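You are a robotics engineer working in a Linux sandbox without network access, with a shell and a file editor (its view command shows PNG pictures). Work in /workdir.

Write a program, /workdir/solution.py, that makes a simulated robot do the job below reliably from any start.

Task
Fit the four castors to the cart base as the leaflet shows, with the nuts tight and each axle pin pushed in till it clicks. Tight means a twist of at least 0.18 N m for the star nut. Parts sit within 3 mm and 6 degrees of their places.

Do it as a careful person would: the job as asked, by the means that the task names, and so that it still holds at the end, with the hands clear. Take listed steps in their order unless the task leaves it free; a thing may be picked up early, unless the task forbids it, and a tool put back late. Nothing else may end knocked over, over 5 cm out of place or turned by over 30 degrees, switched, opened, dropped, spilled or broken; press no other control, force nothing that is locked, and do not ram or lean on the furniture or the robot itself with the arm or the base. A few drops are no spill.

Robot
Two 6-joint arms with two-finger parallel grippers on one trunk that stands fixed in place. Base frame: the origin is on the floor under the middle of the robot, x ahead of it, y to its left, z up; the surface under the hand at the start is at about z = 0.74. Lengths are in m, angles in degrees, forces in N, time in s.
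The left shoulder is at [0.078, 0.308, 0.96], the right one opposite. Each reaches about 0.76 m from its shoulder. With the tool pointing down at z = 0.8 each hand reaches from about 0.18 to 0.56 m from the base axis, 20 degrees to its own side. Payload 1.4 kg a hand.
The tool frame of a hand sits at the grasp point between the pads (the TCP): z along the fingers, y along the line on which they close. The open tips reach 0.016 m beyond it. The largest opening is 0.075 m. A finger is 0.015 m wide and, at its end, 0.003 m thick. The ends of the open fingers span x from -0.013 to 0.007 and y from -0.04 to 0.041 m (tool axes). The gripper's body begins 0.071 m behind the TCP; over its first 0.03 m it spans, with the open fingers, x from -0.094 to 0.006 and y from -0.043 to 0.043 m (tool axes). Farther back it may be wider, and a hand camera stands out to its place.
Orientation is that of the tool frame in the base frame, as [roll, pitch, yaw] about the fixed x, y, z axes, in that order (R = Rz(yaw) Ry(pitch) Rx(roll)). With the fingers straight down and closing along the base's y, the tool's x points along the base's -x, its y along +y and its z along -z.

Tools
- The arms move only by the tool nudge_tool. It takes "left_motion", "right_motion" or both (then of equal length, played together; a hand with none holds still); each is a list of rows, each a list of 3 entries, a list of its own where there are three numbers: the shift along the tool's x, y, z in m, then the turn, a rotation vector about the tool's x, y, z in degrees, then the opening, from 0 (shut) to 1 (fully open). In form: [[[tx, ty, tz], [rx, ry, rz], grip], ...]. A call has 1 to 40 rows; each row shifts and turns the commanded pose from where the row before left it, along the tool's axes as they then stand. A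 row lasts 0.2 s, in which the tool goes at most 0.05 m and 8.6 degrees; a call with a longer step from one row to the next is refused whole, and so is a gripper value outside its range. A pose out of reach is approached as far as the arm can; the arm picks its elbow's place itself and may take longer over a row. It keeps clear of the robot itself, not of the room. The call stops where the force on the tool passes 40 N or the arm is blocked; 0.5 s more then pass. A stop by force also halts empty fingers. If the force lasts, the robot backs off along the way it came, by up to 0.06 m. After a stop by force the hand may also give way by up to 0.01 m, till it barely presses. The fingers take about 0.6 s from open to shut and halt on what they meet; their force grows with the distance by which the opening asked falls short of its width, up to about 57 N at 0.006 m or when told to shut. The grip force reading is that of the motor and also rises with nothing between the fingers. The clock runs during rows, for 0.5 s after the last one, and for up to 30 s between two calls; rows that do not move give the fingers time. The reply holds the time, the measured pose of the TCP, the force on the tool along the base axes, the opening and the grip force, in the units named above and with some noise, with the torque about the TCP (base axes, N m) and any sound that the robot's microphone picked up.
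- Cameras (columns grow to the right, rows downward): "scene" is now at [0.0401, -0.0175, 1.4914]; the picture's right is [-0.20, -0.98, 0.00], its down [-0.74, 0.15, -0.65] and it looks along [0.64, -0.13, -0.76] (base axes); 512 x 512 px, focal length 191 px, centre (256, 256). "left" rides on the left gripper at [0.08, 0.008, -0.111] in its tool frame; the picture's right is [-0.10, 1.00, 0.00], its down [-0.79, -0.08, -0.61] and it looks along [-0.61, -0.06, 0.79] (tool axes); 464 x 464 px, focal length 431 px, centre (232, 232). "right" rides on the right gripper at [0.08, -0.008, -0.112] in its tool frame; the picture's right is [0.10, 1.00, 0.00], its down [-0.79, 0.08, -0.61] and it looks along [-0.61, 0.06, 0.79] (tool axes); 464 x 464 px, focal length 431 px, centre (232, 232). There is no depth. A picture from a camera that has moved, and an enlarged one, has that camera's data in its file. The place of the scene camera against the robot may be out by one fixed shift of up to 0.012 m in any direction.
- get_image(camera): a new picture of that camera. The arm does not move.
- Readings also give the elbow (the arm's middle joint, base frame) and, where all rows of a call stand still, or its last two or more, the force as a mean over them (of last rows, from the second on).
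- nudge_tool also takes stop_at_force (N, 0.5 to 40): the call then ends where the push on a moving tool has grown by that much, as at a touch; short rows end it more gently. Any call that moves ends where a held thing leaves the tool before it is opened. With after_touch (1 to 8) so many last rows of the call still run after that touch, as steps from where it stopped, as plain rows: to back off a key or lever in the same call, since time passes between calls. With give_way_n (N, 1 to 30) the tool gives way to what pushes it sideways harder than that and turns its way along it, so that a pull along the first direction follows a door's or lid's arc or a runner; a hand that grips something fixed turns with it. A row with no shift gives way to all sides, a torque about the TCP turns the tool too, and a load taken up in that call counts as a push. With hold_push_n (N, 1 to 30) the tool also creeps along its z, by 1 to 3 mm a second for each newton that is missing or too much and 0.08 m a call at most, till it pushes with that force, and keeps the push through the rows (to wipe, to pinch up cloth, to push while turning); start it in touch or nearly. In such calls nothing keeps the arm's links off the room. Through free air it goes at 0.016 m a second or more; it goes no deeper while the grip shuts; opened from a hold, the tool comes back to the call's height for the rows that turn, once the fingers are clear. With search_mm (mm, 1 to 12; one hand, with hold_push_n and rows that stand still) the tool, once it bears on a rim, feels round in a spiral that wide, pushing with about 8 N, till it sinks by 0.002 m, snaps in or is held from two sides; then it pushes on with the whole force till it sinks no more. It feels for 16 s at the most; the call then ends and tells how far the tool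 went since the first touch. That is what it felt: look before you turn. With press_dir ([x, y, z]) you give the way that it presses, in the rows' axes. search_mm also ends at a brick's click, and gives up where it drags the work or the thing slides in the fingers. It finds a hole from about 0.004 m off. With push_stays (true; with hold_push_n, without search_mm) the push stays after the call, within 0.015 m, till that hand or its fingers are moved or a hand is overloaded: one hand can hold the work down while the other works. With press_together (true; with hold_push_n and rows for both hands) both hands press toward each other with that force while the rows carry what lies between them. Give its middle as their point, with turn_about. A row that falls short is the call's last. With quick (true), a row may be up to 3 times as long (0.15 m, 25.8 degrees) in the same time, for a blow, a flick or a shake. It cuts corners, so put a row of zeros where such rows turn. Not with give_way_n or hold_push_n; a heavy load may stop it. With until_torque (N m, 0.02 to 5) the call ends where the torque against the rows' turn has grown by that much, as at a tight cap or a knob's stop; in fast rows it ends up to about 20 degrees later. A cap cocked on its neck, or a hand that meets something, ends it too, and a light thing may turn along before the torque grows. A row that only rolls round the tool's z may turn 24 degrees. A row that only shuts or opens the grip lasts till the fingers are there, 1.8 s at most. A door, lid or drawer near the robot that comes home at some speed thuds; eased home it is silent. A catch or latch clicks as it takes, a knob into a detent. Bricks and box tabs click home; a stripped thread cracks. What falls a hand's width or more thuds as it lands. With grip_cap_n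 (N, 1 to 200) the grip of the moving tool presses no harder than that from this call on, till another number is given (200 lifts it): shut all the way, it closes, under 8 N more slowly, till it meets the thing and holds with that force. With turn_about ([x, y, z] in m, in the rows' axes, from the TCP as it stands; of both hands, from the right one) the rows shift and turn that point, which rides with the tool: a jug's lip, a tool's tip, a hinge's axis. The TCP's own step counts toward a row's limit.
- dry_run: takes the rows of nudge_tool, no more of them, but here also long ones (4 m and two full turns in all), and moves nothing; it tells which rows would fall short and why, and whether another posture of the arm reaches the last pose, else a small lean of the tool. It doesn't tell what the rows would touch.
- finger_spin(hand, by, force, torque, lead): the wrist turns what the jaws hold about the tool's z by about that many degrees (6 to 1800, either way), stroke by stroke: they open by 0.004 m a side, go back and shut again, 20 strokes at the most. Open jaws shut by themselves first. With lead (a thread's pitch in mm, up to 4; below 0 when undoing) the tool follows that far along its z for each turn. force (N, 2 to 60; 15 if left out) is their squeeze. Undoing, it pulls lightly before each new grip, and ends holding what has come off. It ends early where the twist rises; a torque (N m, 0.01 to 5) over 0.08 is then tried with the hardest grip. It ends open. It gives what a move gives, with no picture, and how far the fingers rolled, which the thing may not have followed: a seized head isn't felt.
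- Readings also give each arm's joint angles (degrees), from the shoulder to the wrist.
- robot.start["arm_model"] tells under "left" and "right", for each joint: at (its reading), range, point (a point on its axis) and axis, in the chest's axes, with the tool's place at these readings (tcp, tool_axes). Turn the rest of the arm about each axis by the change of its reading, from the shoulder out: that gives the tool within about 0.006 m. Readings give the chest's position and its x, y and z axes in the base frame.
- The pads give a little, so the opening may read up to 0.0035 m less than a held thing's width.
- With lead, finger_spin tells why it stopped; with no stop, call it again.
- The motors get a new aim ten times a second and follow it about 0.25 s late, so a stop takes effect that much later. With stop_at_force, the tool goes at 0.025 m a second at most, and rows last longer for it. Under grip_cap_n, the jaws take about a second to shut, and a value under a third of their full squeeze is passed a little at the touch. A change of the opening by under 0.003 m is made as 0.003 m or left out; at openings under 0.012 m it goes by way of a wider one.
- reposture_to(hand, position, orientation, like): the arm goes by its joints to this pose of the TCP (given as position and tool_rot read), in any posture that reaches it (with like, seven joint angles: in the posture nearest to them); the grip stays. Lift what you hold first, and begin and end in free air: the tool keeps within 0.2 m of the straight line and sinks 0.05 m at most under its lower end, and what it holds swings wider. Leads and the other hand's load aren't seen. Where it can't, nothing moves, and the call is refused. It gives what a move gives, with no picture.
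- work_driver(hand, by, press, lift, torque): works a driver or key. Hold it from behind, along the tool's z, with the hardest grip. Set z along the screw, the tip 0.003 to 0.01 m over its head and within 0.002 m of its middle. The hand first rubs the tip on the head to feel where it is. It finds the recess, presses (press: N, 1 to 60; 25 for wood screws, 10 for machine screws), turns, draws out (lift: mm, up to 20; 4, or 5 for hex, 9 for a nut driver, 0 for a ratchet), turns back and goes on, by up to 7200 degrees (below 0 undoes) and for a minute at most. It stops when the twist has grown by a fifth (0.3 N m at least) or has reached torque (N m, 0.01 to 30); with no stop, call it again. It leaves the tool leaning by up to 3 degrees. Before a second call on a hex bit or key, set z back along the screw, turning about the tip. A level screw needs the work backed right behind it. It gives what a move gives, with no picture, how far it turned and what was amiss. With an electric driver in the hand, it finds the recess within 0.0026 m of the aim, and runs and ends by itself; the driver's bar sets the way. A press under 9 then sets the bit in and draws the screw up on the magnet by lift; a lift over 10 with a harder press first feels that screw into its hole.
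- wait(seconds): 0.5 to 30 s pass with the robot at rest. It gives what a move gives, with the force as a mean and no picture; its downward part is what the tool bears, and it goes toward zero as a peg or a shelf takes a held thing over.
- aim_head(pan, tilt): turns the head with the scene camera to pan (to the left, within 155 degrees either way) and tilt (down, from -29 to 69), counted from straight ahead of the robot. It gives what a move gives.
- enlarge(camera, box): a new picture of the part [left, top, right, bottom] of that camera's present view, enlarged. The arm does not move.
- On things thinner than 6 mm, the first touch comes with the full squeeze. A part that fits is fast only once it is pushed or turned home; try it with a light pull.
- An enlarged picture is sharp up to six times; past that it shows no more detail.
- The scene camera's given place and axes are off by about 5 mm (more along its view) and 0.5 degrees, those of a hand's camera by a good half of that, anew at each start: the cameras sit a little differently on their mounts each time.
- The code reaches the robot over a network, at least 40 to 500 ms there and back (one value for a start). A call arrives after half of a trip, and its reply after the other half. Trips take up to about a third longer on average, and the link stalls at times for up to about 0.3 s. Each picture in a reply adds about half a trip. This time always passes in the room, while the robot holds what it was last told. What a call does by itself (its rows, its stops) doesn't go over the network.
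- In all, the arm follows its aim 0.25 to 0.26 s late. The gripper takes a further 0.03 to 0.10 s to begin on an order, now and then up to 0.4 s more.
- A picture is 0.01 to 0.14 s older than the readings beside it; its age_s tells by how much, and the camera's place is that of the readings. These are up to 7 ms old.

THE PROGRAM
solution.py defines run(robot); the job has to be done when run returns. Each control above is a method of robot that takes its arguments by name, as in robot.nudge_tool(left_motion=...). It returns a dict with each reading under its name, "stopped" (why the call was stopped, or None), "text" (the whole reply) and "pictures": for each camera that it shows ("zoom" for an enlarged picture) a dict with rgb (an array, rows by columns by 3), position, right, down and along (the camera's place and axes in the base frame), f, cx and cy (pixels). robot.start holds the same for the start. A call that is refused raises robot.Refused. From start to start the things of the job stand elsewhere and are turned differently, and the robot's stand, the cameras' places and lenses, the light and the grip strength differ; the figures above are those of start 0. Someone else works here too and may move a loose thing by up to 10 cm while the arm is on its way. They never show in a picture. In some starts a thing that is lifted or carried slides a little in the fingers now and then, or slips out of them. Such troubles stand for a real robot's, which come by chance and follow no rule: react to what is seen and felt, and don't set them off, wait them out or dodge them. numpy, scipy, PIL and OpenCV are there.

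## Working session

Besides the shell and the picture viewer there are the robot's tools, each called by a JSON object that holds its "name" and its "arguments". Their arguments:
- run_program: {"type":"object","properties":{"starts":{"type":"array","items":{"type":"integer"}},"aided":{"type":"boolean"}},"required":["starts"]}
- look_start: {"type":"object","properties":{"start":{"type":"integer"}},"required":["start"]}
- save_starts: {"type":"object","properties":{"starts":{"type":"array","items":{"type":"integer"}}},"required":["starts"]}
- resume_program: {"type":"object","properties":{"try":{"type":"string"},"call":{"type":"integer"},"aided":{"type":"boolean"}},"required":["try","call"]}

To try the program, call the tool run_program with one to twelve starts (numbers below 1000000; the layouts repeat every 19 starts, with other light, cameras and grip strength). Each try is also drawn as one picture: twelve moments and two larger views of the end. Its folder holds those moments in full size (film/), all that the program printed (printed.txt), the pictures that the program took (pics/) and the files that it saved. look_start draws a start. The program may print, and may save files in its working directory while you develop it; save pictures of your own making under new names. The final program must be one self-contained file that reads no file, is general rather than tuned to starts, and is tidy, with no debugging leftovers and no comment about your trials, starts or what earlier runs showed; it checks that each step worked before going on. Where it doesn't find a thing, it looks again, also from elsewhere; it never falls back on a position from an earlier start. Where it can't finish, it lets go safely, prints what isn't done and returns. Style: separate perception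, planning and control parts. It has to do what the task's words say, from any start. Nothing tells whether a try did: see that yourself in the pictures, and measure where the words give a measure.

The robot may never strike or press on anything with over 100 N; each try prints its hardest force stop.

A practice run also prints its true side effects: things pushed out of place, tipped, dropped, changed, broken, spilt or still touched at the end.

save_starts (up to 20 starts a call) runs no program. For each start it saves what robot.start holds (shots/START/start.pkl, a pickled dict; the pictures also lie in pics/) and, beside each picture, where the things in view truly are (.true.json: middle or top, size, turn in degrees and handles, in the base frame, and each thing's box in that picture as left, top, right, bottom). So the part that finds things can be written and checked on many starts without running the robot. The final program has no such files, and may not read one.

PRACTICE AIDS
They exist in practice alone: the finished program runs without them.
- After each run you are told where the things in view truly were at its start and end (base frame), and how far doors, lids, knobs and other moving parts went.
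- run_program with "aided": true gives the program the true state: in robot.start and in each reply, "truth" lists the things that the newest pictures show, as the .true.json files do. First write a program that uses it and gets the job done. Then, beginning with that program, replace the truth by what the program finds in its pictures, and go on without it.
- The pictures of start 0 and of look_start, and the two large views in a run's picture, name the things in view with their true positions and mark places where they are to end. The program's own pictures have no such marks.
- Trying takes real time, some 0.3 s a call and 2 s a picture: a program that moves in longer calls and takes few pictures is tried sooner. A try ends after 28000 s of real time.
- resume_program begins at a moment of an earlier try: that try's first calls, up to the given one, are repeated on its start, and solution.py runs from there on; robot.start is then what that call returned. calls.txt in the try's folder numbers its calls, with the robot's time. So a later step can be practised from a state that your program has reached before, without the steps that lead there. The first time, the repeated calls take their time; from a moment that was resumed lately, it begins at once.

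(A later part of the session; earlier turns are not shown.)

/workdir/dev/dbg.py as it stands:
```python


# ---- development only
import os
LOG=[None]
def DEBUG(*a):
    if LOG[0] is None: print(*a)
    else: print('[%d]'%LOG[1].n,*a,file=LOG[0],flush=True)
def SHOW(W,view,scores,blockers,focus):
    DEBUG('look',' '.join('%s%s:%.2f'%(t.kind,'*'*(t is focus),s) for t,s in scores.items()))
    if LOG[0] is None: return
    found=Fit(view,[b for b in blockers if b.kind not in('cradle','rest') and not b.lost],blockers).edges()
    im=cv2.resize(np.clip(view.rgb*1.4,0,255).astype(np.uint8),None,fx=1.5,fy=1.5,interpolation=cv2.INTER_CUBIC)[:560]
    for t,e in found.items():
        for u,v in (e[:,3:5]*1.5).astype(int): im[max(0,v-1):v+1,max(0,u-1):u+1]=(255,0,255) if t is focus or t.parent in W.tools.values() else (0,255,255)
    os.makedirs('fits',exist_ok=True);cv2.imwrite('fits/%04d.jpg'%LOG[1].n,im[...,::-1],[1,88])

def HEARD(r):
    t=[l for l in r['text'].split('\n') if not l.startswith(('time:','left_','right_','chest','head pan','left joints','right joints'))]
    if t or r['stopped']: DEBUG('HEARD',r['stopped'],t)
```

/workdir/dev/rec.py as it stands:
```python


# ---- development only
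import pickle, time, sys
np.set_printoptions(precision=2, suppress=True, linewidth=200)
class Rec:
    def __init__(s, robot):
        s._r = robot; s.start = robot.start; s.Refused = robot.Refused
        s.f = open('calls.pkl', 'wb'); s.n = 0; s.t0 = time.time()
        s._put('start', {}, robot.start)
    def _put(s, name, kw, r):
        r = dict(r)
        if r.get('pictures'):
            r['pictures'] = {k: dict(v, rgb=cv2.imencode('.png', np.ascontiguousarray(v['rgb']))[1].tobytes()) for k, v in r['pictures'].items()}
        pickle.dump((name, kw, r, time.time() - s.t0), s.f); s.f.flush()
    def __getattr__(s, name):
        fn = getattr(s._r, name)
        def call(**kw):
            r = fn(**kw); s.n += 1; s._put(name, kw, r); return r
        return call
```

{"name": "run_program", "arguments": {"starts": [7,14]}}

```text
start 7: the program ran to its end; ended at 182 s after 137 calls; force stops 0; side effects: none; picture: runs/012_start7/film.png
truly, at the start (base frame, m): cart base middle [0.55, 0.024, 0.773], turned -91.0 degrees; bumper pad middle [0.401, 0.404, 0.753], turned -91.0 degrees; castor fork middle [0.4, 0.266, 0.771], turned -91.0 degrees; castor wheel middle [0.394, -0.195, 0.776], turned -91.0 degrees; bumper pad middle [0.483, 0.403, 0.753], turned -91.0 degrees; castor fork middle [0.482, 0.265, 0.771], turned -91.0 degrees; castor wheel middle [0.476, -0.196, 0.776], turned -91.0 degrees; bumper pad middle [0.565, 0.402, 0.753], turned -91.0 degrees; castor fork middle [0.564, 0.264, 0.771], turned -91.0 degrees; castor wheel middle [0.558, -0.197, 0.776], turned -91.0 degrees; bumper pad middle [0.647, 0.401, 0.753], turned -91.0 degrees; castor fork middle [0.646, 0.263, 0.771], turned -91.0 degrees; castor wheel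 middle [0.64, -0.198, 0.776], turned -91.0 degrees; star nut middle [0.388, -0.459, 0.748], turned 170.0 degrees; axle pin middle [0.398, -0.279, 0.763], turned -91.0 degrees; star nut middle [0.338, -0.434, 0.748], turned -98.0 degrees
truly, at the end (base frame, m): cart base middle [0.429, 0.029, 0.773], turned -90.0 degrees; bumper pad middle [0.351, 0.126, 0.779], turned 90.0 degrees; castor fork middle [0.351, 0.131, 0.805], turned -89.0 degrees; castor wheel middle [0.394, -0.195, 0.776], turned -91.0 degrees; bumper pad middle [0.483, 0.403, 0.753], turned -91.0 degrees; castor fork middle [0.481, 0.265, 0.771], turned -91.0 degrees; castor wheel middle [0.476, -0.196, 0.776], turned -91.0 degrees; bumper pad middle [0.565, 0.402, 0.753], turned -91.0 degrees; castor fork middle [0.563, 0.264, 0.771], turned -91.0 degrees; castor wheel middle [0.558, -0.197, 0.776], turned -91.0 degrees; bumper pad middle [0.647, 0.401, 0.753], turned -91.0 degrees; castor fork middle [0.645, 0.263, 0.771], turned -91.0 degrees; castor wheel middle [0.64, -0.198, 0.776], turned -91.0 degrees; star nut middle [0.388, -0.459, 0.748], turned 170.0 degrees; axle pin middle [0.398, -0.28, 0.763], turned -89.0 degrees; star nut middle [0.338, -0.434, 0.748], turned -98.0 degrees
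137  in run
    job=Job(robot);job.assemble()
                   ~~~~~~~~~~~~^^
  File "solution.py", line 1670, in assemble
    self.fill(site)
    ~~~~~~~~~^^^^^^
  File "solution.py", line 1663, in fill
    raise Trouble("no %s could be fitted" % site.kind)
<run_path>.Trouble: no nut could be fitted

start 14: the program ran to its end; ended at 683 s after 316 calls; force stops 0; side effects: cb pin0 is still touched; picture: runs/012_start14/film.png
truly, at the start (base frame, m): cart base middle [0.545, -0.03, 0.773], turned -90.0 degrees; bumper pad middle [0.392, 0.348, 0.753], turned -90.0 degrees; castor fork middle [0.392, 0.21, 0.771], turned -90.0 degrees; castor wheel middle [0.392, -0.251, 0.776], turned -90.0 degrees; bumper pad middle [0.474, 0.348, 0.753], turned -90.0 degrees; castor fork middle [0.474, 0.21, 0.771], turned -90.0 degrees; castor wheel middle [0.474, -0.251, 0.776], turned -90.0 degrees; bumper pad middle [0.556, 0.348, 0.753], turned -90.0 degrees; castor fork middle [0.556, 0.21, 0.771], turned -90.0 degrees; castor wheel middle [0.556, -0.251, 0.776], turned -90.0 degrees; bumper pad middle [0.655, 0.318, 0.753], turned 21.0 degrees; castor fork middle [0.638, 0.21, 0.771], turned -90.0 degrees; castor wheel middle [0.638, -0.251, 0.776], turned -90.0 degrees; star nut middle [0.411, -0.504, 0.748], turned -16.0 degrees; axle pin middle [0.397, -0.335, 0.763], turned -90.0 degrees; star nut middle [0.537, -0.483, 0.751], turned -66.0 degrees
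truly, at the end (base frame, m): cart base middle [0.431, -0.011, 0.773], turned -89.0 degrees; bumper pad middle [0.351, 0.085, 0.779], turned 91.0 degrees; castor fork middle [0.351, 0.09, 0.805], turned -89.0 degrees; castor wheel middle [0.349, 0.115, 0.817], turned -89.0 degrees; bumper pad middle [0.474, 0.348, 0.753], turned -90.0 degrees; castor fork middle [0.474, 0.21, 0.771], turned -90.0 degrees; castor wheel middle [0.474, -0.25, 0.776], turned -90.0 degrees; bumper pad middle [0.556, 0.348, 0.753], turned -90.0 degrees; castor fork middle [0.556, 0.21, 0.771], turned -90.0 degrees; castor wheel middle [0.556, -0.25, 0.776], turned -90.0 degrees; bumper pad middle [0.655, 0.318, 0.753], turned 21.0 degrees; castor fork middle [0.638, 0.21, 0.771], turned -90.0 degrees; castor wheel middle [0.638, -0.25, 0.776], turned -90.0 degrees; star nut middle [0.352, 0.055, 0.798], turned 133.0 degrees; axle pin middle [0.28, 0.11, 0.81], turned -91.0 degrees; star nut middle [0.537, -0.483, 0.751], turned -66.0 degrees
316 ~~~~~~~^^^^^^^^^^^^^^^^^^^^^^^^^^^^^^^^^^^^^^
  File "solution.py", line 1604, in fit
    self.enter(arm, part, site, leg)
    ~~~~~~~~~~^^^^^^^^^^^^^^^^^^^^^^
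  File "solution.py", line 1601, in enter
    raise Trouble("the %s does not go on" % part.kind)
<run_path>.Trouble: the pin does not go on
```

```bash
cd /workdir && ls && wc -l src/*.py dev/*.py && cat build.sh
```

```text
__pycache__
build.sh
dev
mont.py
pics
runs
shots
solution.py
src
start0
   139 src/p1_geom.py
   245 src/p2_shapes.py
   315 src/p3_vision.py
   294 src/p4_world.py
   265 src/p5_plan.py
   108 src/p6_arm.py
   304 src/p7_job.py
    39 dev/arm0.py
    20 dev/dbg.py
    47 dev/dimf.py
    90 dev/dims.py
    39 dev/errmodel.py
    24 dev/exp1.py
    24 dev/exp2.py
    22 dev/exp3.py
    40 dev/exp4.py
    48 dev/exp5.py
    25 dev/exp6.py
    32 dev/fit3.py
    51 dev/fitgeo.py
    55 dev/kin.py
    43 dev/main.py
    63 dev/off.py
    20 dev/rec.py
    40 dev/tools.py
   146 dev/vis0.py
  2538 total
#!/bin/bash
# build.sh KINDS SITES STATE
cd /workdir; cat src/p*.py dev/rec.py dev/dbg.py > solution.py
echo "KINDS=${1:-STEPS}; SITES=${2:-None}; STATE=${3:-None}" >> solution.py; cat dev/main.py >> solution.py; python3 -m py_compile solution.py
```

```bash
cd /workdir && cat src/p1_geom.py src/p2_shapes.py
```

```text
"""Fits four castors to a cart base: pads, forks, star nuts, wheels and axle pins."""
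import cv2
import numpy as np
from scipy.spatial import ConvexHull
from scipy.spatial.transform import Rotation

MM = 1e-3
DEG = np.pi / 180
HANDS = ("left", "right")


# ---------------------------------------------------------------- geometry

def turn(axis, angle):
    """Rotation matrix about a coordinate axis; the angle may be an array."""
    c, s = np.cos(angle), np.sin(angle)
    i = "xyz".index(axis)
    j, k = (i + 1) % 3, (i + 2) % 3
    R = np.zeros(np.shape(angle) + (3, 3))
    R[..., i, i] = 1
    R[..., j, j] = R[..., k, k] = c
    R[..., k, j], R[..., j, k] = s, -s
    return R


def pose(R=np.eye(3), p=(0, 0, 0)):
    T = np.zeros(np.broadcast_shapes(np.shape(R)[:-2], np.shape(p)[:-1]) + (4, 4))
    T[..., :3, :3], T[..., :3, 3], T[..., 3, 3] = R, p, 1
    return T


def shift(x=0., y=0., z=0.):
    return pose(p=(x, y, z))


def inv(T):
    R = np.swapaxes(T[..., :3, :3], -1, -2)
    return pose(R, -(R @ T[..., :3, 3:])[..., 0])


def apply(T, P):
    return np.asarray(P) @ np.swapaxes(T[..., :3, :3], -1, -2) + T[..., None, :3, 3] \
        if np.ndim(P) > 1 else T[..., :3, :3] @ np.asarray(P) + T[..., :3, 3]


def exp_rot(v):
    return Rotation.from_rotvec(v).as_matrix()


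def log_rot(R):
    return Rotation.from_matrix(R).as_rotvec()


def moved(T, d):
    """T shifted by d[:3] and turned about its own origin by d[3:], both in the outer axes."""
    return pose(exp_rot(d[3:]) @ T[:3, :3], T[:3, 3] + d[:3])


def difference(A, B):
    """The d for which moved(B, d) is A."""
    return np.r_[A[:3, 3] - B[:3, 3], log_rot(A[:3, :3] @ B[:3, :3].T)]


def line(start, end):
    """Eight even steps from one pose to another."""
    return np.array([moved(start, s * difference(end, start)) for s in np.linspace(.125, 1, 8)])


def wrap(angle, period=2 * np.pi):
    return (angle + period / 2) % period - period / 2


def heading(v):
    return np.arctan2(v[..., 1], v[..., 0])


def hanging(yaw=0., tilt=0., lean=0.):
    """Tool axes with the fingers down, tilted away from the camera's side and leant sideways."""
    return turn("z", yaw) @ turn("y", np.pi - tilt) @ turn("x", lean)


# ---------------------------------------------------------------- kinematics

class Chain:
    """One arm. Joints: azimuth, shoulder, elbow (0 is straight), wrist pitch, lean and roll."""
    HUB, UPPER, FORE, WRIST = .02, .264, .25225, .074
    TCP = np.array([.044, 0, .1663])
    LOW = np.array([-100, -80, 0, -74.2, -88, -118]) * DEG
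    HIGH = np.array([100, 110, 161, 101.8, 88, 118]) * DEG

    def __init__(self, start, hand):
        points = np.array(start["arm_model"][hand]["point"]) + np.round(start["chest position"], 3)
        self.root = np.array([points[0, 0], points[0, 1], points[1, 2]])

    def forward(self, q):
        q = np.moveaxis(q, -1, 0)
        a = np.cumsum(q[1:4], 0)
        links = np.array([self.UPPER, self.FORE, self.WRIST])
        r, z = self.HUB + np.tensordot(links, np.sin(a), 1), np.tensordot(links, np.cos(a), 1)
        R = turn("z", q[0]) @ turn("y", a[2]) @ turn("x", q[4]) @ turn("z", q[5])
        return pose(R, self.root + np.stack([r * np.cos(q[0]), r * np.sin(q[0]), z], -1) + R @ self.TCP)

    def inverse(self, T):
        """Joint angles for a pose; the elbow is negative by the amount that the arm falls short."""
        R = T[..., :3, :3]
        W = T[..., :3, 3] - R @ self.TCP - self.root
        azimuth = heading(W)
        M = turn("z", -azimuth) @ R
        pitch = np.arctan2(M[..., 0, 2], M[..., 2, 2]) % (2 * np.pi)
        r = np.hypot(W[..., 0], W[..., 1]) - self.HUB - self.WRIST * np.sin(pitch)
        z = W[..., 2] - self.WRIST * np.cos(pitch)
        c = (r * r + z * z - self.UPPER ** 2 - self.FORE ** 2) / (2 * self.UPPER * self.FORE)
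        elbow = np.arccos(np.clip(c, -1, 1))
        shoulder = np.arctan2(r, z) - np.arctan2(self.FORE * np.sin(elbow), self.UPPER + self.FORE * np.cos(elbow))
        return np.stack([azimuth, shoulder, elbow - np.maximum(c - 1, 0), pitch - shoulder - elbow,
                         np.arcsin(np.clip(-M[..., 1, 2], -1, 1)), np.arctan2(M[..., 1, 0], M[..., 1, 1])], -1)

    def jacobian(self, q):
        T = self.forward(np.r_[q[None], q + 1e-6 * np.eye(6)])
        return np.array([difference(t, T[0]) for t in T[1:]]).T / 1e-6

    def slack(self, q):
        """Distance to the nearest joint limit; the elbow counts as straight well before it is."""
        room = np.minimum(q - self.LOW, self.HIGH - q)
        room[..., 2] -= 14 * DEG
        return room.min(-1)

    def between(self, A, B, s):
        """Poses on the way from A to B: the wrist swings round the root, the height changes evenly."""
        ends = []
        for T in (A, B):
            q = self.inverse(T)
            W = T[:3, 3] - T[:3, :3] @ self.TCP - self.root
            ends.append([q[0], q[1:4].sum(), q[4], q[5], np.hypot(*W[:2]), T[2, 3]])
        azimuth, pitch, lean, roll, r, z = (np.outer(1 - s, ends[0]) + np.outer(s, ends[1])).T
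        R = turn("z", azimuth) @ turn("y", pitch) @ turn("x", lean) @ turn("z", roll)
        p = self.root + np.stack([r * np.cos(azimuth), r * np.sin(azimuth), z], -1) + R @ self.TCP
        p[:, 2] = z
        return pose(R, p)


# ---------------------------------------------------------------- models of the kit (drawn in mm)

ANY, DARK, RED, BLUE = range(4)   # how a surface stands out from what lies behind it


def block(xs, ys, zs):
    return np.array([(x, y, z) for x in xs for y in ys for z in zs], float)


def lathe(profile, axis=2, centre=(0, 0, 0), sides=24):
    """Corners of a turned body; the profile lists (radius, place along the axis)."""
    a = np.arange(sides) * 2 * np.pi / sides
    rings = [np.c_[r * np.cos(a), r * np.sin(a), np.full(sides, h)] for r, h in profile]
    return np.roll(np.concatenate(rings), axis + 1, 1) + centre


class Solid:
    def __init__(self, corners):
        self.hull = ConvexHull(np.asarray(corners, float) * MM)
        self.corners = self.hull.points[self.hull.vertices]
        self.planes = np.unique(self.hull.equations.round(7), axis=0)
        self.centre = (self.corners.min(0) + self.corners.max(0)) / 2
        self.radius = np.linalg.norm(self.corners - self.centre, axis=1).max()

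    def depth(self, P):
        return -(P @ self.planes[:, :3].T + self.planes[:, 3]).max(1)

    def hides(self, eye, P, margin):
        """Which sight lines from the eye to the points P pass through the solid, grown by the margin."""
        a = self.planes[:, :3] @ eye + self.planes[:, 3] - margin
        b = P @ self.planes[:, :3].T + self.planes[:, 3] - margin
        t = a / np.where(a == b, 1e-12, a - b)
        enter = np.where(a > 0, np.where(b >= 0, 2, t), 0).max(1)
        return enter < np.where((a <= 0) & (b > 0), t, 1).min(1)


class Shape:
    """Convex solids, with points on their edges: place, direction, both face normals, tone, crease weight."""

    def __init__(self):
        self.solids, self.rows, self.owner = [], [], []

    def solid(self, corners, tone=ANY, step=2.5, crease=.5):
        solid = Solid(corners)
        hull, due = solid.hull, .5
        for i, face in enumerate(hull.simplices if tone is not None else []):
            for k, j in enumerate(hull.neighbors[i]):
                n, m = hull.equations[i, :3], hull.equations[j, :3]
                if j < i or n @ m > .99999:
                    continue
                a, b = hull.points[np.delete(face, k)]
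                length = np.linalg.norm(b - a)
                count, due = divmod(due + length / (step * MM), 1)
                for s in (np.arange(count) + .5) / max(count, 1):
                    self.rows.append(np.r_[a + s * (b - a), (b - a) / length, n, m, tone, crease * (n @ m < .8)])
                    self.owner.append(len(self.solids))
        self.solids.append(solid)
        return self

    def ring(self, centre, radius, axis, facing=1, count=12, weight=1.):
        """The rim of a hole or of a patch of colour on a flat face."""
        normal = np.eye(3)[axis] * facing
        for spoke in lathe([(1, 0)], axis, sides=count):
            self.rows.append(np.r_[(centre + radius * spoke) * MM, np.cross(normal, spoke), normal, normal, ANY, weight])
            self.owner.append(-1)
        return self

    def done(self, keep=None):
        rows, owner = np.reshape(self.rows, (-1, 14)), np.array(self.owner)
        for i, solid in enumerate(self.solids):
            free = (owner == i) | (owner < 0) | (solid.depth(rows[:, :3]) < -.05 * MM)
            rows, owner = rows[free], owner[free]
        self.rows = rows[keep(rows[:, :3] / MM)] if keep else rows
        corners = np.concatenate([s.corners for s in self.solids])
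        self.corners = corners[ConvexHull(corners).vertices]
        self.centre = (corners.min(0) + corners.max(0)) / 2
        self.radius = np.linalg.norm(corners - self.centre, axis=1).max()
        return self

    def outline(self, eye):
        """Edge points that face the eye: place, direction, inward direction, tone and weight."""
        P, D, n, m = self.rows[:, :12].reshape(-1, 4, 3).transpose(1, 0, 2)
        front, other = ((eye - P) * n).sum(1) > 0, ((eye - P) * m).sum(1) > 0
        rim = front != other
        weight = np.where(rim, 1, front * self.rows[:, 13])
        rows = np.c_[P, D, -n - m, self.rows[:, 12] * rim, weight][weight > 0]
        for solid in self.solids:
            rows = rows[~solid.hides(eye, rows[:, :3], -.15 * MM)]
        return rows


BOARD_HALF, BOARD_THICK = np.array([.1764, .4415]), .009
BASE_HALF, BASE_TOP = np.array([.102, .152]), .0255
STUD, PEG = np.array([78, 67]), np.array([78, 127])
STUD_TOP, PEG_TOP = 49, 37
PAD_THICK, PLATE_THICK = 8, 3.8
FORK_HOLES, AXLE = (-35, 25), np.array([25, 0, 35])
CHEEK, CATCH = 14.1, 17.3
PIN_HEAD, PIN_SHAFT = 13.4, 27.4
STEPS = ("pad", "fork", "nut", "wheel", "pin")


def bevelled(x, y, bottom, top, bevel):
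    return np.r_[block((-x, x), (-y, y), (bottom + bevel, top - bevel)),
                 block((bevel - x, x - bevel), (bevel - y, y - bevel), (bottom, top))]


def board_shape():
    x, y = BOARD_HALF / MM
    return (Shape().solid(block((-x, x), (-y, y), (-9, -4)), step=10, crease=0)
            .solid(block((5.5 - x, x - 5.5), (5.5 - y, y - 5.5), (-.5, 0)), step=10, crease=1)
            .done(lambda P: np.abs(P[:, 2] + .3) > .25))


def base_shape():
    top = BASE_TOP / MM
    shape = Shape().solid(bevelled(*BASE_HALF / MM, 0, top, 1), step=6, crease=0)
    for corner in block((1, -1), (1, -1), (0,)):
        for place, height, tip in ((STUD, STUD_TOP, 1.75), (PEG, PEG_TOP, 2.25)):
            shape.solid(lathe([(2.9, top), (2.9, height - 2), (tip, height)], 2, np.r_[place, 0] * corner, 16), step=2, crease=0)
    return shape.done()


def pad_shape():
    shape = Shape().solid(bevelled(52, 25, 0, PAD_THICK, .75), DARK, 3, 0)
    for x in (-30, 30):
        shape.ring((x, 0, PAD_THICK), 3.75, 2)
    return shape.done()


def fork_shape():
    shape = Shape().solid(block((-52, 52), (-18, 18), (0, PLATE_THICK)))
    cheek = [(25 + side * half, z) for side in (1, -1) for half, z in ((22.5, PLATE_THICK), (22.5, 5.5), (9.6, 43.9))]
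    for side in (1, -1):
        shape.solid([(x, side * y, z) for x, z in cheek for y in (10.9, CHEEK)], step=3)
    shape.ring(AXLE + (0, CHEEK, 0), 3.1, 1, 1, 8).ring(AXLE + (0, -10.9, 0), 3.1, 1, 1, 8).ring(AXLE + (0, 10.9, 0), 3.1, 1, -1, 8)
    shape.solid(lathe([(6.8, -CHEEK), (6.8, -CATCH)], 1, AXLE, 16), DARK, crease=0)
    for x in (10.3, 39.6):
        shape.solid(block((x - 1.5, x + 1.5), (-11, 11), (PLATE_THICK, 10.3)), None)
    for x in FORK_HOLES:
        shape.ring((x, 0, PLATE_THICK), 3.3, 2)
    return shape.done()


def nut_shape():
    shape = Shape().solid(lathe([(11.9, 6), (11.9, 16)]), DARK, 1.5, .3).solid(lathe([(8, 0), (8, 6)]), DARK, 2, 0)
    for lobe in lathe([(9.5, 0)], sides=6):
        shape.solid(lathe([(4.5, 6), (4.5, 16)], 2, lobe, 12), DARK, 1.5, .3)
    return shape.ring((0, 0, 16), 3.2, 2, 1, 10).ring((0, 0, 0), 3.2, 2, -1, 10).done()


def wheel_shape():
    shape = Shape().solid(lathe([(24.9, -10), (26.9, -6.9), (26.9, 6.9), (24.9, 10)], 1, sides=40), BLUE, 3, 0)
    for side in (1, -1):
        shape.ring((0, 10 * side, 0), 19, 1, side, 36).ring((0, 10 * side, 0), 3.8, 1, side, 10)
    return shape.done()


def pin_shape():
    return (Shape().solid(lathe([(7.05, -PIN_HEAD), (7.05, 0)], 0), RED, 1.5, 0)
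            .solid(lathe([(2.95, 0), (2.95, 23.5), (1.5, PIN_SHAFT)], 0, sides=16), step=2, crease=0).done())


def cradle_shape():
    return Shape().solid(block((-22, 22), (-14, 14), (0, 8)), None).done()


def rest_shape():
    return (Shape().solid(block((-14, -8), (-9, 9), (0, 7)), None)
            .solid(block((11, 23), (-7, 7), (0, 11)), None)
            .solid(block((11, 23), (4, 7), (11, 15)), None).solid(block((11, 23), (-7, -4), (11, 15)), None).done())


FINGER = np.array([   # z, x of the straight edge, x of the flared edge, inner face, outer face
    (16, 6.7, -3.85, 0, 2.7), (14, 6.6, -5.7, .2, 2.9), (6, 6.6, -14.9, .1, 4.7), (-7, 6, -26.3, .8, 7.3),
    (-24, 6.9, -41, 1.8, 12.8), (-38, 6.6, -60, 2, 21), (-48, 6.6, -96, 3, 28), (-71, 6.6, -98, 3, 28)])


def finger_shape(side):
    shape = Shape()
    for rows in (FINGER[:4], FINGER[3:6], FINGER[5:]):
        corners = [(x, side * y, z) for z, front, back, inner, outer in rows
                   for x, y in ((front, inner), (front, outer), (back, inner), (back, inner + 2))]
        shape.solid(corners, DARK, 1.5, 0)
    return shape.done(lambda P: P[:, 2] > -23)


SHAPES = dict(board=board_shape(), base=base_shape(), pad=pad_shape(), fork=fork_shape(), nut=nut_shape(),
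              wheel=wheel_shape(), pin=pin_shape(), cradle=cradle_shape(), rest=rest_shape())

HALF_TURNS = {axis: pose(turn(axis, np.pi)) for axis in "xyz"}
SYMMETRY = dict(   # the half turns that leave a thing as it is, and the axis about which any turn serves as well
    board=("z", None), base=("z", None), pad=("z", None), fork=("", None), nut=("", "z"), wheel=("z", "y"), pin=("", "x"))


def likenesses(kind, steps=24):
    flips, axis = SYMMETRY[kind]
    spins = pose(turn(axis, np.arange(steps) * 2 * np.pi / steps)) if axis else np.eye(4)[None]
    return np.concatenate([spins] + [HALF_TURNS[flip] @ spins for flip in flips])


def nearest_like(kind, goal, T):
    """Of the poses that serve as well as the goal, the one that is turned least from T."""
    flips, axis = SYMMETRY[kind]
    options = [goal] + [goal @ HALF_TURNS[flip] for flip in flips]
    if axis:
        j, k = ("xyz".index(axis) + np.array([1, 2])) % 3
        offsets = [inv(G) @ T for G in options]
        options = [G @ pose(turn(axis, np.arctan2(D[k, j] - D[j, k], D[j, j] + D[k, k]))) for G, D in zip(options, offsets)]
    return max(options, key=lambda G: np.trace(G[:3, :3].T @ T[:3, :3]))


class Site:
    """The place of one part on the base, or on the fork that has been fitted there."""

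    def __init__(self, kind, corner, carrier, mm, yaw=0.):
        self.kind, self.corner, self.carrier, self.part = kind, corner, carrier, None
        self.local = pose(turn("z", yaw * DEG), np.array(mm) * MM)

    @property
    def parent(self):
        return self.carrier.part if isinstance(self.carrier, Site) else self.carrier

    @property
    def T(self):
        return (self.parent or self.carrier).T @ self.local

    def misfit(self, T):
        """Shift in the site's axes, and turn, by which a part at T is out of place."""
        D = inv(nearest_like(self.kind, self.T, T)) @ T
        return apply(inv(self.T), T[:3, 3]), np.linalg.norm(log_rot(D[:3, :3]))


def leaflet_sites(base):
    """All sites in the leaflet's order of steps. Cheeks face outward; a pin goes in opposite the catch."""
    sites, top = [], BASE_TOP / MM
    for corner in ((1, 1), (1, -1), (-1, 1), (-1, -1)):
        (x, y), side = STUD * corner, corner[1]
        fork = Site("fork", corner, base, (x, y - side * FORK_HOLES[0], top + PAD_THICK), 90 * side)
        sites += [Site("pad", corner, base, (x, side * (STUD[1] + PEG[1]) / 2, top), 90), fork,
                  Site("nut", corner, base, (x, y, top + PAD_THICK + PLATE_THICK)),
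                  Site("wheel", corner, fork, AXLE), Site("pin", corner, fork, AXLE + (0, CHEEK, 0), -90)]
    return sorted(sites, key=lambda site: STEPS.index(site.kind))
```

```bash
cd /workdir && cat src/p3_vision.py
```

```text
# ---------------------------------------------------------------- perception: what is believed

class Belief:
    """One Gaussian over the small corrections of every frame and joint."""

    def __init__(self):
        self.x, self.P = np.zeros(0), np.zeros((0, 0))

    def claim(self, count):
        self.x, self.P = np.pad(self.x, (0, count)), np.pad(self.P, (0, count))
        return np.arange(len(self.x) - count, len(self.x))

    def reset(self, index, sigma):
        self.x[index] = self.P[index] = self.P[:, index] = 0
        self.loosen(index, sigma)

    def loosen(self, index, sigma):
        self.P[index, index] += np.square(sigma)


def spread(shift_mm, turn_deg):
    return np.r_[np.ones(3) * shift_mm * MM, np.ones(3) * turn_deg * DEG]


class Frame:
    """A pose that rides on a parent, known up to a correction in the belief; with a shape, a thing."""

    def __init__(self, belief, kind=None, shape=None):
        self.belief, self.index = belief, belief.claim(6)
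        self.kind, self.shape = kind, shape or SHAPES.get(kind)
        self.parent, self.anchor = None, np.eye(4)
        self.lost, self.score = True, 0.

    def put(self, T, parent, sigma):
        self.parent, self.anchor, self.lost = parent, inv(parent.T) @ T if parent else T, False
        self.belief.reset(self.index, sigma)
        return self

    def loosen(self, sigma):
        self.belief.loosen(self.index, sigma)

    @property
    def local(self):
        return moved(self.anchor, self.belief.x[self.index])

    @property
    def T(self):
        return self.parent.T @ self.local if self.parent else self.local

    @property
    def middle(self):
        return apply(self.T, self.shape.centre)

    def twists(self):
        """How the frame moves, as speed at the origin and spin, with each number of the belief."""
        S = self.parent.twists() if self.parent else np.zeros((6, len(self.belief.x)))
        R = self.parent.T[:3, :3] if self.parent else np.eye(3)
        S[:, self.index] = np.block([[R, np.cross(self.T[:3, 3], R.T).T], [0 * R, R]])
        return S


class Tool:
    """Where a gripper truly is: the read joint angles plus fixed offsets and a part that wanders with posture."""
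    OFFSET = np.array([1.5, 2, 2, 3, 3, 3]) * DEG
    WANDER = np.array([.2, .3, .3, .5, .4, .4]) * DEG

    def __init__(self, belief, chain, T):
        self.belief, self.chain, self.q = belief, chain, chain.inverse(T)
        self.fixed, self.wandering = belief.claim(6), belief.claim(6)
        belief.reset(self.fixed, self.OFFSET)
        belief.reset(self.wandering, self.WANDER)
        self.seen_at, self.cache = self.q, (None, None)

    @property
    def offset(self):
        return self.belief.x[self.fixed] + self.belief.x[self.wandering]

    @property
    def T(self):
        q = self.q + self.offset
        if self.cache[0] != q.tobytes():
            self.cache = q.tobytes(), self.chain.forward(q)
        return self.cache[1]

    def twists(self):
        J = self.chain.jacobian(self.q + self.offset)
        J[:3] += np.cross(self.T[:3, 3], J[3:].T).T
        S = np.zeros((6, len(self.belief.x)))
        S[:, self.fixed] = S[:, self.wandering] = J
        return S

    def drift(self):
        """Forgets the wandering part by as much as the posture has changed since the last picture."""
        kept = np.exp(-np.linalg.norm(self.q - self.seen_at) / 1.5 - .02)
        self.belief.x[self.wandering] *= kept
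        self.belief.P[self.wandering] *= kept
        self.belief.P[:, self.wandering] *= kept
        self.belief.loosen(self.wandering, self.WANDER * np.sqrt(1 - kept ** 2))
        self.seen_at = self.q


# ---------------------------------------------------------------- perception: pictures

def camera_pose(picture):
    axes = np.array([picture["right"], picture["down"], picture["along"]]).T
    return pose(Rotation.from_matrix(axes).as_matrix(), picture["position"])


class View:
    """A picture with its camera: projects edges and finds them again in the pixels."""
    OPPONENT = np.array([[1 / 3, 1 / 3, 1 / 3], [2.5, -2.5, 0], [-.75, -.75, 1.5]], np.float32).T
    TONES = np.array([[0, 0, 0], [-1, .6, .67], [0, .5, 0], [0, -.4, 1.3]], np.float32)
    BORDER = 96

    def __init__(self, picture, camera, last_row=None):
        self.camera, self.f = camera, picture["f"]
        self.centre = np.array([picture["cx"], picture["cy"]])
        self.rgb = cv2.GaussianBlur(picture["rgb"].astype(np.float32), (0, 0), .7)
        self.limit = np.array([self.rgb.shape[1], last_row or self.rgb.shape[0]])
        self.slopes, self.maps = None, {}

    def pixels(self, P, T=None):
        Y = apply(inv(self.camera.T if T is None else T), P)
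        return self.f * Y[..., :2] / np.maximum(Y[..., 2:], .01) + self.centre

    def inside(self, uv, margin=3):
        return ((uv > margin) & (uv < self.limit - margin)).all(-1)

    def on_plane(self, uv, z):
        T = self.camera.T
        ray = T[:3, :3] @ np.r_[(uv - self.centre) / self.f, 1]
        return T[:3, 3] + ray * (z - T[2, 3]) / ray[2]

    def edges(self, shape, T, blockers=(), clip=True):
        """Visible edge points of a shape: place, pixel, inward normal in the picture, tone, weight."""
        C = self.camera.T
        rows = shape.outline(apply(inv(T), C[:3, 3]))
        P = apply(T, rows[:, :3])
        uv = self.pixels(P, C)
        seen = self.inside(uv) if clip else np.ones(len(P), bool)
        for other, into, margin in blockers:
            eye, Q = apply(into, C[:3, 3]), apply(into, P)
            rays = (Q - eye) / np.linalg.norm(Q - eye, axis=1)[:, None]
            for solid in other.solids:
                near = seen & (np.linalg.norm(np.cross(rays, solid.centre - eye), axis=1) < solid.radius + margin)
                if near.any():
                    seen[near] = ~solid.hides(eye, Q[near], margin)
        rows, P, uv = rows[seen], P[seen], uv[seen]
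        along, inward = (self.pixels(P + 1e-4 * rows[:, k:k + 3] @ T[:3, :3].T, C) - uv for k in (3, 6))
        normal = along[:, ::-1] * (-1, 1) / (np.linalg.norm(along, axis=1)[:, None] + 1e-12)
        normal *= np.where((normal * inward).sum(1) < 0, -1, 1)[:, None]
        return np.c_[P, uv, normal, rows[:, 9:]]

    def contrast(self, step, tone):
        """Strength of a step in log colour, for the tone that is expected on its inner side."""
        step = step @ self.OPPONENT
        return np.where(tone == ANY, np.linalg.norm(step, axis=-1), (step * self.TONES[tone]).sum(-1))

    def match(self, edges, reach):
        """For each edge point, the distance along its normal to the likeliest edge, and how clear that is."""
        uv, normal = edges[:, None, 3:5], edges[:, None, 5:7]
        s = np.arange(-reach - 1, reach + 1.1, .5)
        profile = 0
        for aside in (-1.5, 0, 1.5):
            at = (uv + s[:, None] * normal + aside * normal[..., ::-1] * (1, -1) - .5).astype(np.float32)
            profile = profile + cv2.remap(self.rgb, at[..., 0], at[..., 1], cv2.INTER_LINEAR,
                                          borderMode=cv2.BORDER_REPLICATE) / 3
        step = profile[:, 2:] - profile[:, :-2]
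        slope = np.linalg.norm(step, axis=2)
        strength = self.contrast(step / (profile[:, 1:-1] + 12), edges[:, 7:8].astype(int))[:, 1:-1].clip(0)
        peak = (slope[:, 1:-1] >= slope[:, :-2]) & (slope[:, 1:-1] > slope[:, 2:])
        merit = peak * strength / (strength + .06) * np.exp(-.5 * (s[2:-2] / reach) ** 2)
        i, k = np.arange(len(edges)), merit.argmax(1)
        a, b, c = slope[i, k], slope[i, k + 1], slope[i, k + 2]
        found = merit[i, k] > 0
        clear = ((strength[i, k] - .012) / (strength[i, k] + .04)).clip(0)
        return found * (s[k + 2] + .25 * (a - c) / np.minimum(a - 2 * b + c, -1e-9)), found * clear

    def response(self, tone, sector):
        """Half-size map of how well an edge of this tone and direction fits at each pixel."""
        key = tone, sector % (8 if tone == ANY else 16)
        if key not in self.maps:
            if self.slopes is None:
                half = np.log(cv2.resize(self.rgb, None, fx=.5, fy=.5, interpolation=cv2.INTER_AREA) + 12)
                self.slopes = cv2.Sobel(half, -1, 1, 0) / 8, cv2.Sobel(half, -1, 0, 1) / 8
            (dx, dy), c, s = self.slopes, np.float32(np.cos(sector * np.pi / 8)), np.float32(np.sin(sector * np.pi / 8))
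            fit = (self.contrast(dx * c + dy * s, tone) - np.abs(self.contrast(dy * c - dx * s, tone))).clip(0)
            fit = cv2.GaussianBlur(cv2.dilate(fit / (fit + .05), np.ones((3, 3))), (0, 0), 1)
            fit[self.limit[1] // 2:] = .25
            self.maps[key] = np.pad(fit, self.BORDER, constant_values=.25)
        return self.maps[key]

    def slide(self, edges, span, count=80, peaks=1):
        """The best shifts in pixels, within the span, of a set of edge points, each with its score."""
        span = min(int(span / 2) + 1, self.BORDER * 2 // 3)
        cells = (edges[:, 3:5] / 2).astype(int) + self.BORDER - span
        usable = ((cells >= 0) & (cells < self.limit // 2 + 2 * (self.BORDER - span))).all(1)
        if usable.sum() < max(8, len(edges) / 2):
            return [(0., np.zeros(2))]
        weight = np.cumsum(edges[:, 8] * usable)
        picked = np.searchsorted(weight, (np.arange(count) + .5) / count * weight[-1])
        sectors = np.round(heading(edges[picked, 5:7]) * 8 / np.pi)
        total = np.zeros((2 * span + 1, 2 * span + 1), np.float32)
        for u, v, tone, sector in np.c_[cells[picked], edges[picked, 7], sectors].astype(int).tolist():
            total += self.response(tone, sector)[v:v + 2 * span + 1, u:u + 2 * span + 1]
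        best = []
        for _ in range(peaks):
            _, top, _, at = cv2.minMaxLoc(total)
            best.append((top / count, 2. * (np.array(at) - span)))
            cv2.circle(total, at, 12, 0, -1)
        return best


class Fit:
    """Corrects the belief until the edges of the given things lie on those of one picture."""
    NOISE = 1.2

    def __init__(self, view, things, blockers):
        self.view, self.things, self.blockers = view, things, blockers
        self.belief = view.camera.belief
        self.prior = self.belief.x.copy()
        self.scores, self.counts, self.information = {}, {}, None

    def edges(self, things=None):
        """The visible edge points of each thing."""
        view, eye = self.view, self.view.camera.T[:3, 3]
        poses = {b: b.T for b in self.blockers + self.things}
        rays = {b: apply(T, b.shape.centre) - eye for b, T in poses.items()}
        cones = {b: (r / np.linalg.norm(r), np.arcsin(min(1, b.shape.radius / np.linalg.norm(r)))) for b, r in rays.items()}

        def overlap(a, b):
            return np.arccos(np.clip(a[0] @ b[0], -1, 1)) < a[1] + b[1]

        field = view.camera.T[:3, :3] @ np.r_[(view.limit / 2 - view.centre) / view.f, 1]
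        field = field / np.linalg.norm(field), np.arctan(np.linalg.norm(view.limit) / 2 / view.f)
        found = {}
        for thing in things or self.things:
            if overlap(cones[thing], field):
                others = [(b.shape, inv(poses[b]), (.8 if b.kind == "finger" else -.3) * MM) for b in self.blockers
                          if b is not thing and overlap(cones[b], cones[thing])]
                edges = view.edges(thing.shape, poses[thing], others)
                if len(edges) > 3:
                    found[thing] = edges
        return found

    def jacobian(self, found):
        """Change of each edge point's pixel along its normal with each number of the belief."""
        C, camera = self.view.camera.T, self.view.camera.twists()
        blocks = []
        for thing, edges in found.items():
            Y, n = apply(inv(C), edges[:, :3]), edges[:, 5:7]
            g = (self.view.f / Y[:, 2:] * np.c_[n, -(n * Y[:, :2]).sum(1) / Y[:, 2]]) @ C[:3, :3].T
            blocks.append(np.c_[g, np.cross(edges[:, :3], g)] @ (thing.twists() - camera))
        return np.concatenate(blocks)

    def solve(self, J, distance, weight, scale):
        used = np.flatnonzero(np.abs(J).max(0) > 1e-6)
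        J, P = J[:, used], self.belief.P
        target = distance + J @ (self.belief.x - self.prior)[used]
        error = distance
        for _ in range(3):
            w = weight / (1 + (error / scale) ** 2) ** 2 / self.NOISE ** 2
            H = J.T @ (J * w[:, None])
            A = np.eye(len(used)) + H @ P[np.ix_(used, used)]
            change = P[:, used] @ np.linalg.solve(A, J.T @ (w * target))
            error = target - J @ change[used]
        self.belief.x[:] = self.prior + change
        self.information = used, A, H
        return error

    def doubt(self, found):
        """Typical uncertainty, in pixels, of where these edges lie."""
        J = self.jacobian(found)
        return np.sqrt(((J @ self.belief.P) * J).sum(1).mean())

    def jump(self, found, span):
        """Slides and rolls the given edges over the picture as one, and starts from where they fit best."""
        edges = np.concatenate(list(found.values()))
        offset = edges[:, 3:5] - edges[:, 3:5].mean(0)
        grid = np.arange(-2, 3) if span > 24 else np.arange(-1, 2)
        trials = []
        for roll in grid * 1.5 * DEG:
            for zoom in grid * .02:
                move = zoom * offset + roll * offset[:, ::-1] * (-1, 1)
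                trial = edges.copy()
                trial[:, 3:5] += move
                score, slid = self.view.slide(trial, span, 150)[0]
                trials.append((score, move + slid))
        move = max(trials, key=lambda t: t[0])[1]
        self.solve(self.jacobian(found), (move * edges[:, 5:7]).sum(1), edges[:, 8], 1e3)

    def refine(self, reaches=(7, 5, 4, 3, 2, 2)):
        for reach in reaches:
            found = self.edges()
            if not found:
                return
            edges = np.concatenate(list(found.values()))
            distance, clear = self.view.match(edges, reach)
            error = self.solve(self.jacobian(found), distance, clear * edges[:, 8], .35 * reach + .2)
        hits = clear * np.exp(-.5 * (error / .8) ** 2)
        ends = np.cumsum([len(e) for e in found.values()])[:-1]
        self.counts = {t: e[:, 8].sum() for t, e in found.items()}
        self.scores = {t: np.average(h, weights=found[t][:, 8]) for t, h in zip(found, np.split(hits, ends))}

    def keep(self):
        if self.information:
            (used, A, H), P = self.information, self.belief.P
            P -= P[:, used] @ np.linalg.solve(A, H) @ P[used]
            P[:] = (P + P.T) / 2

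    def undo(self):
        self.belief.x[:] = self.prior
        self.information = None
```

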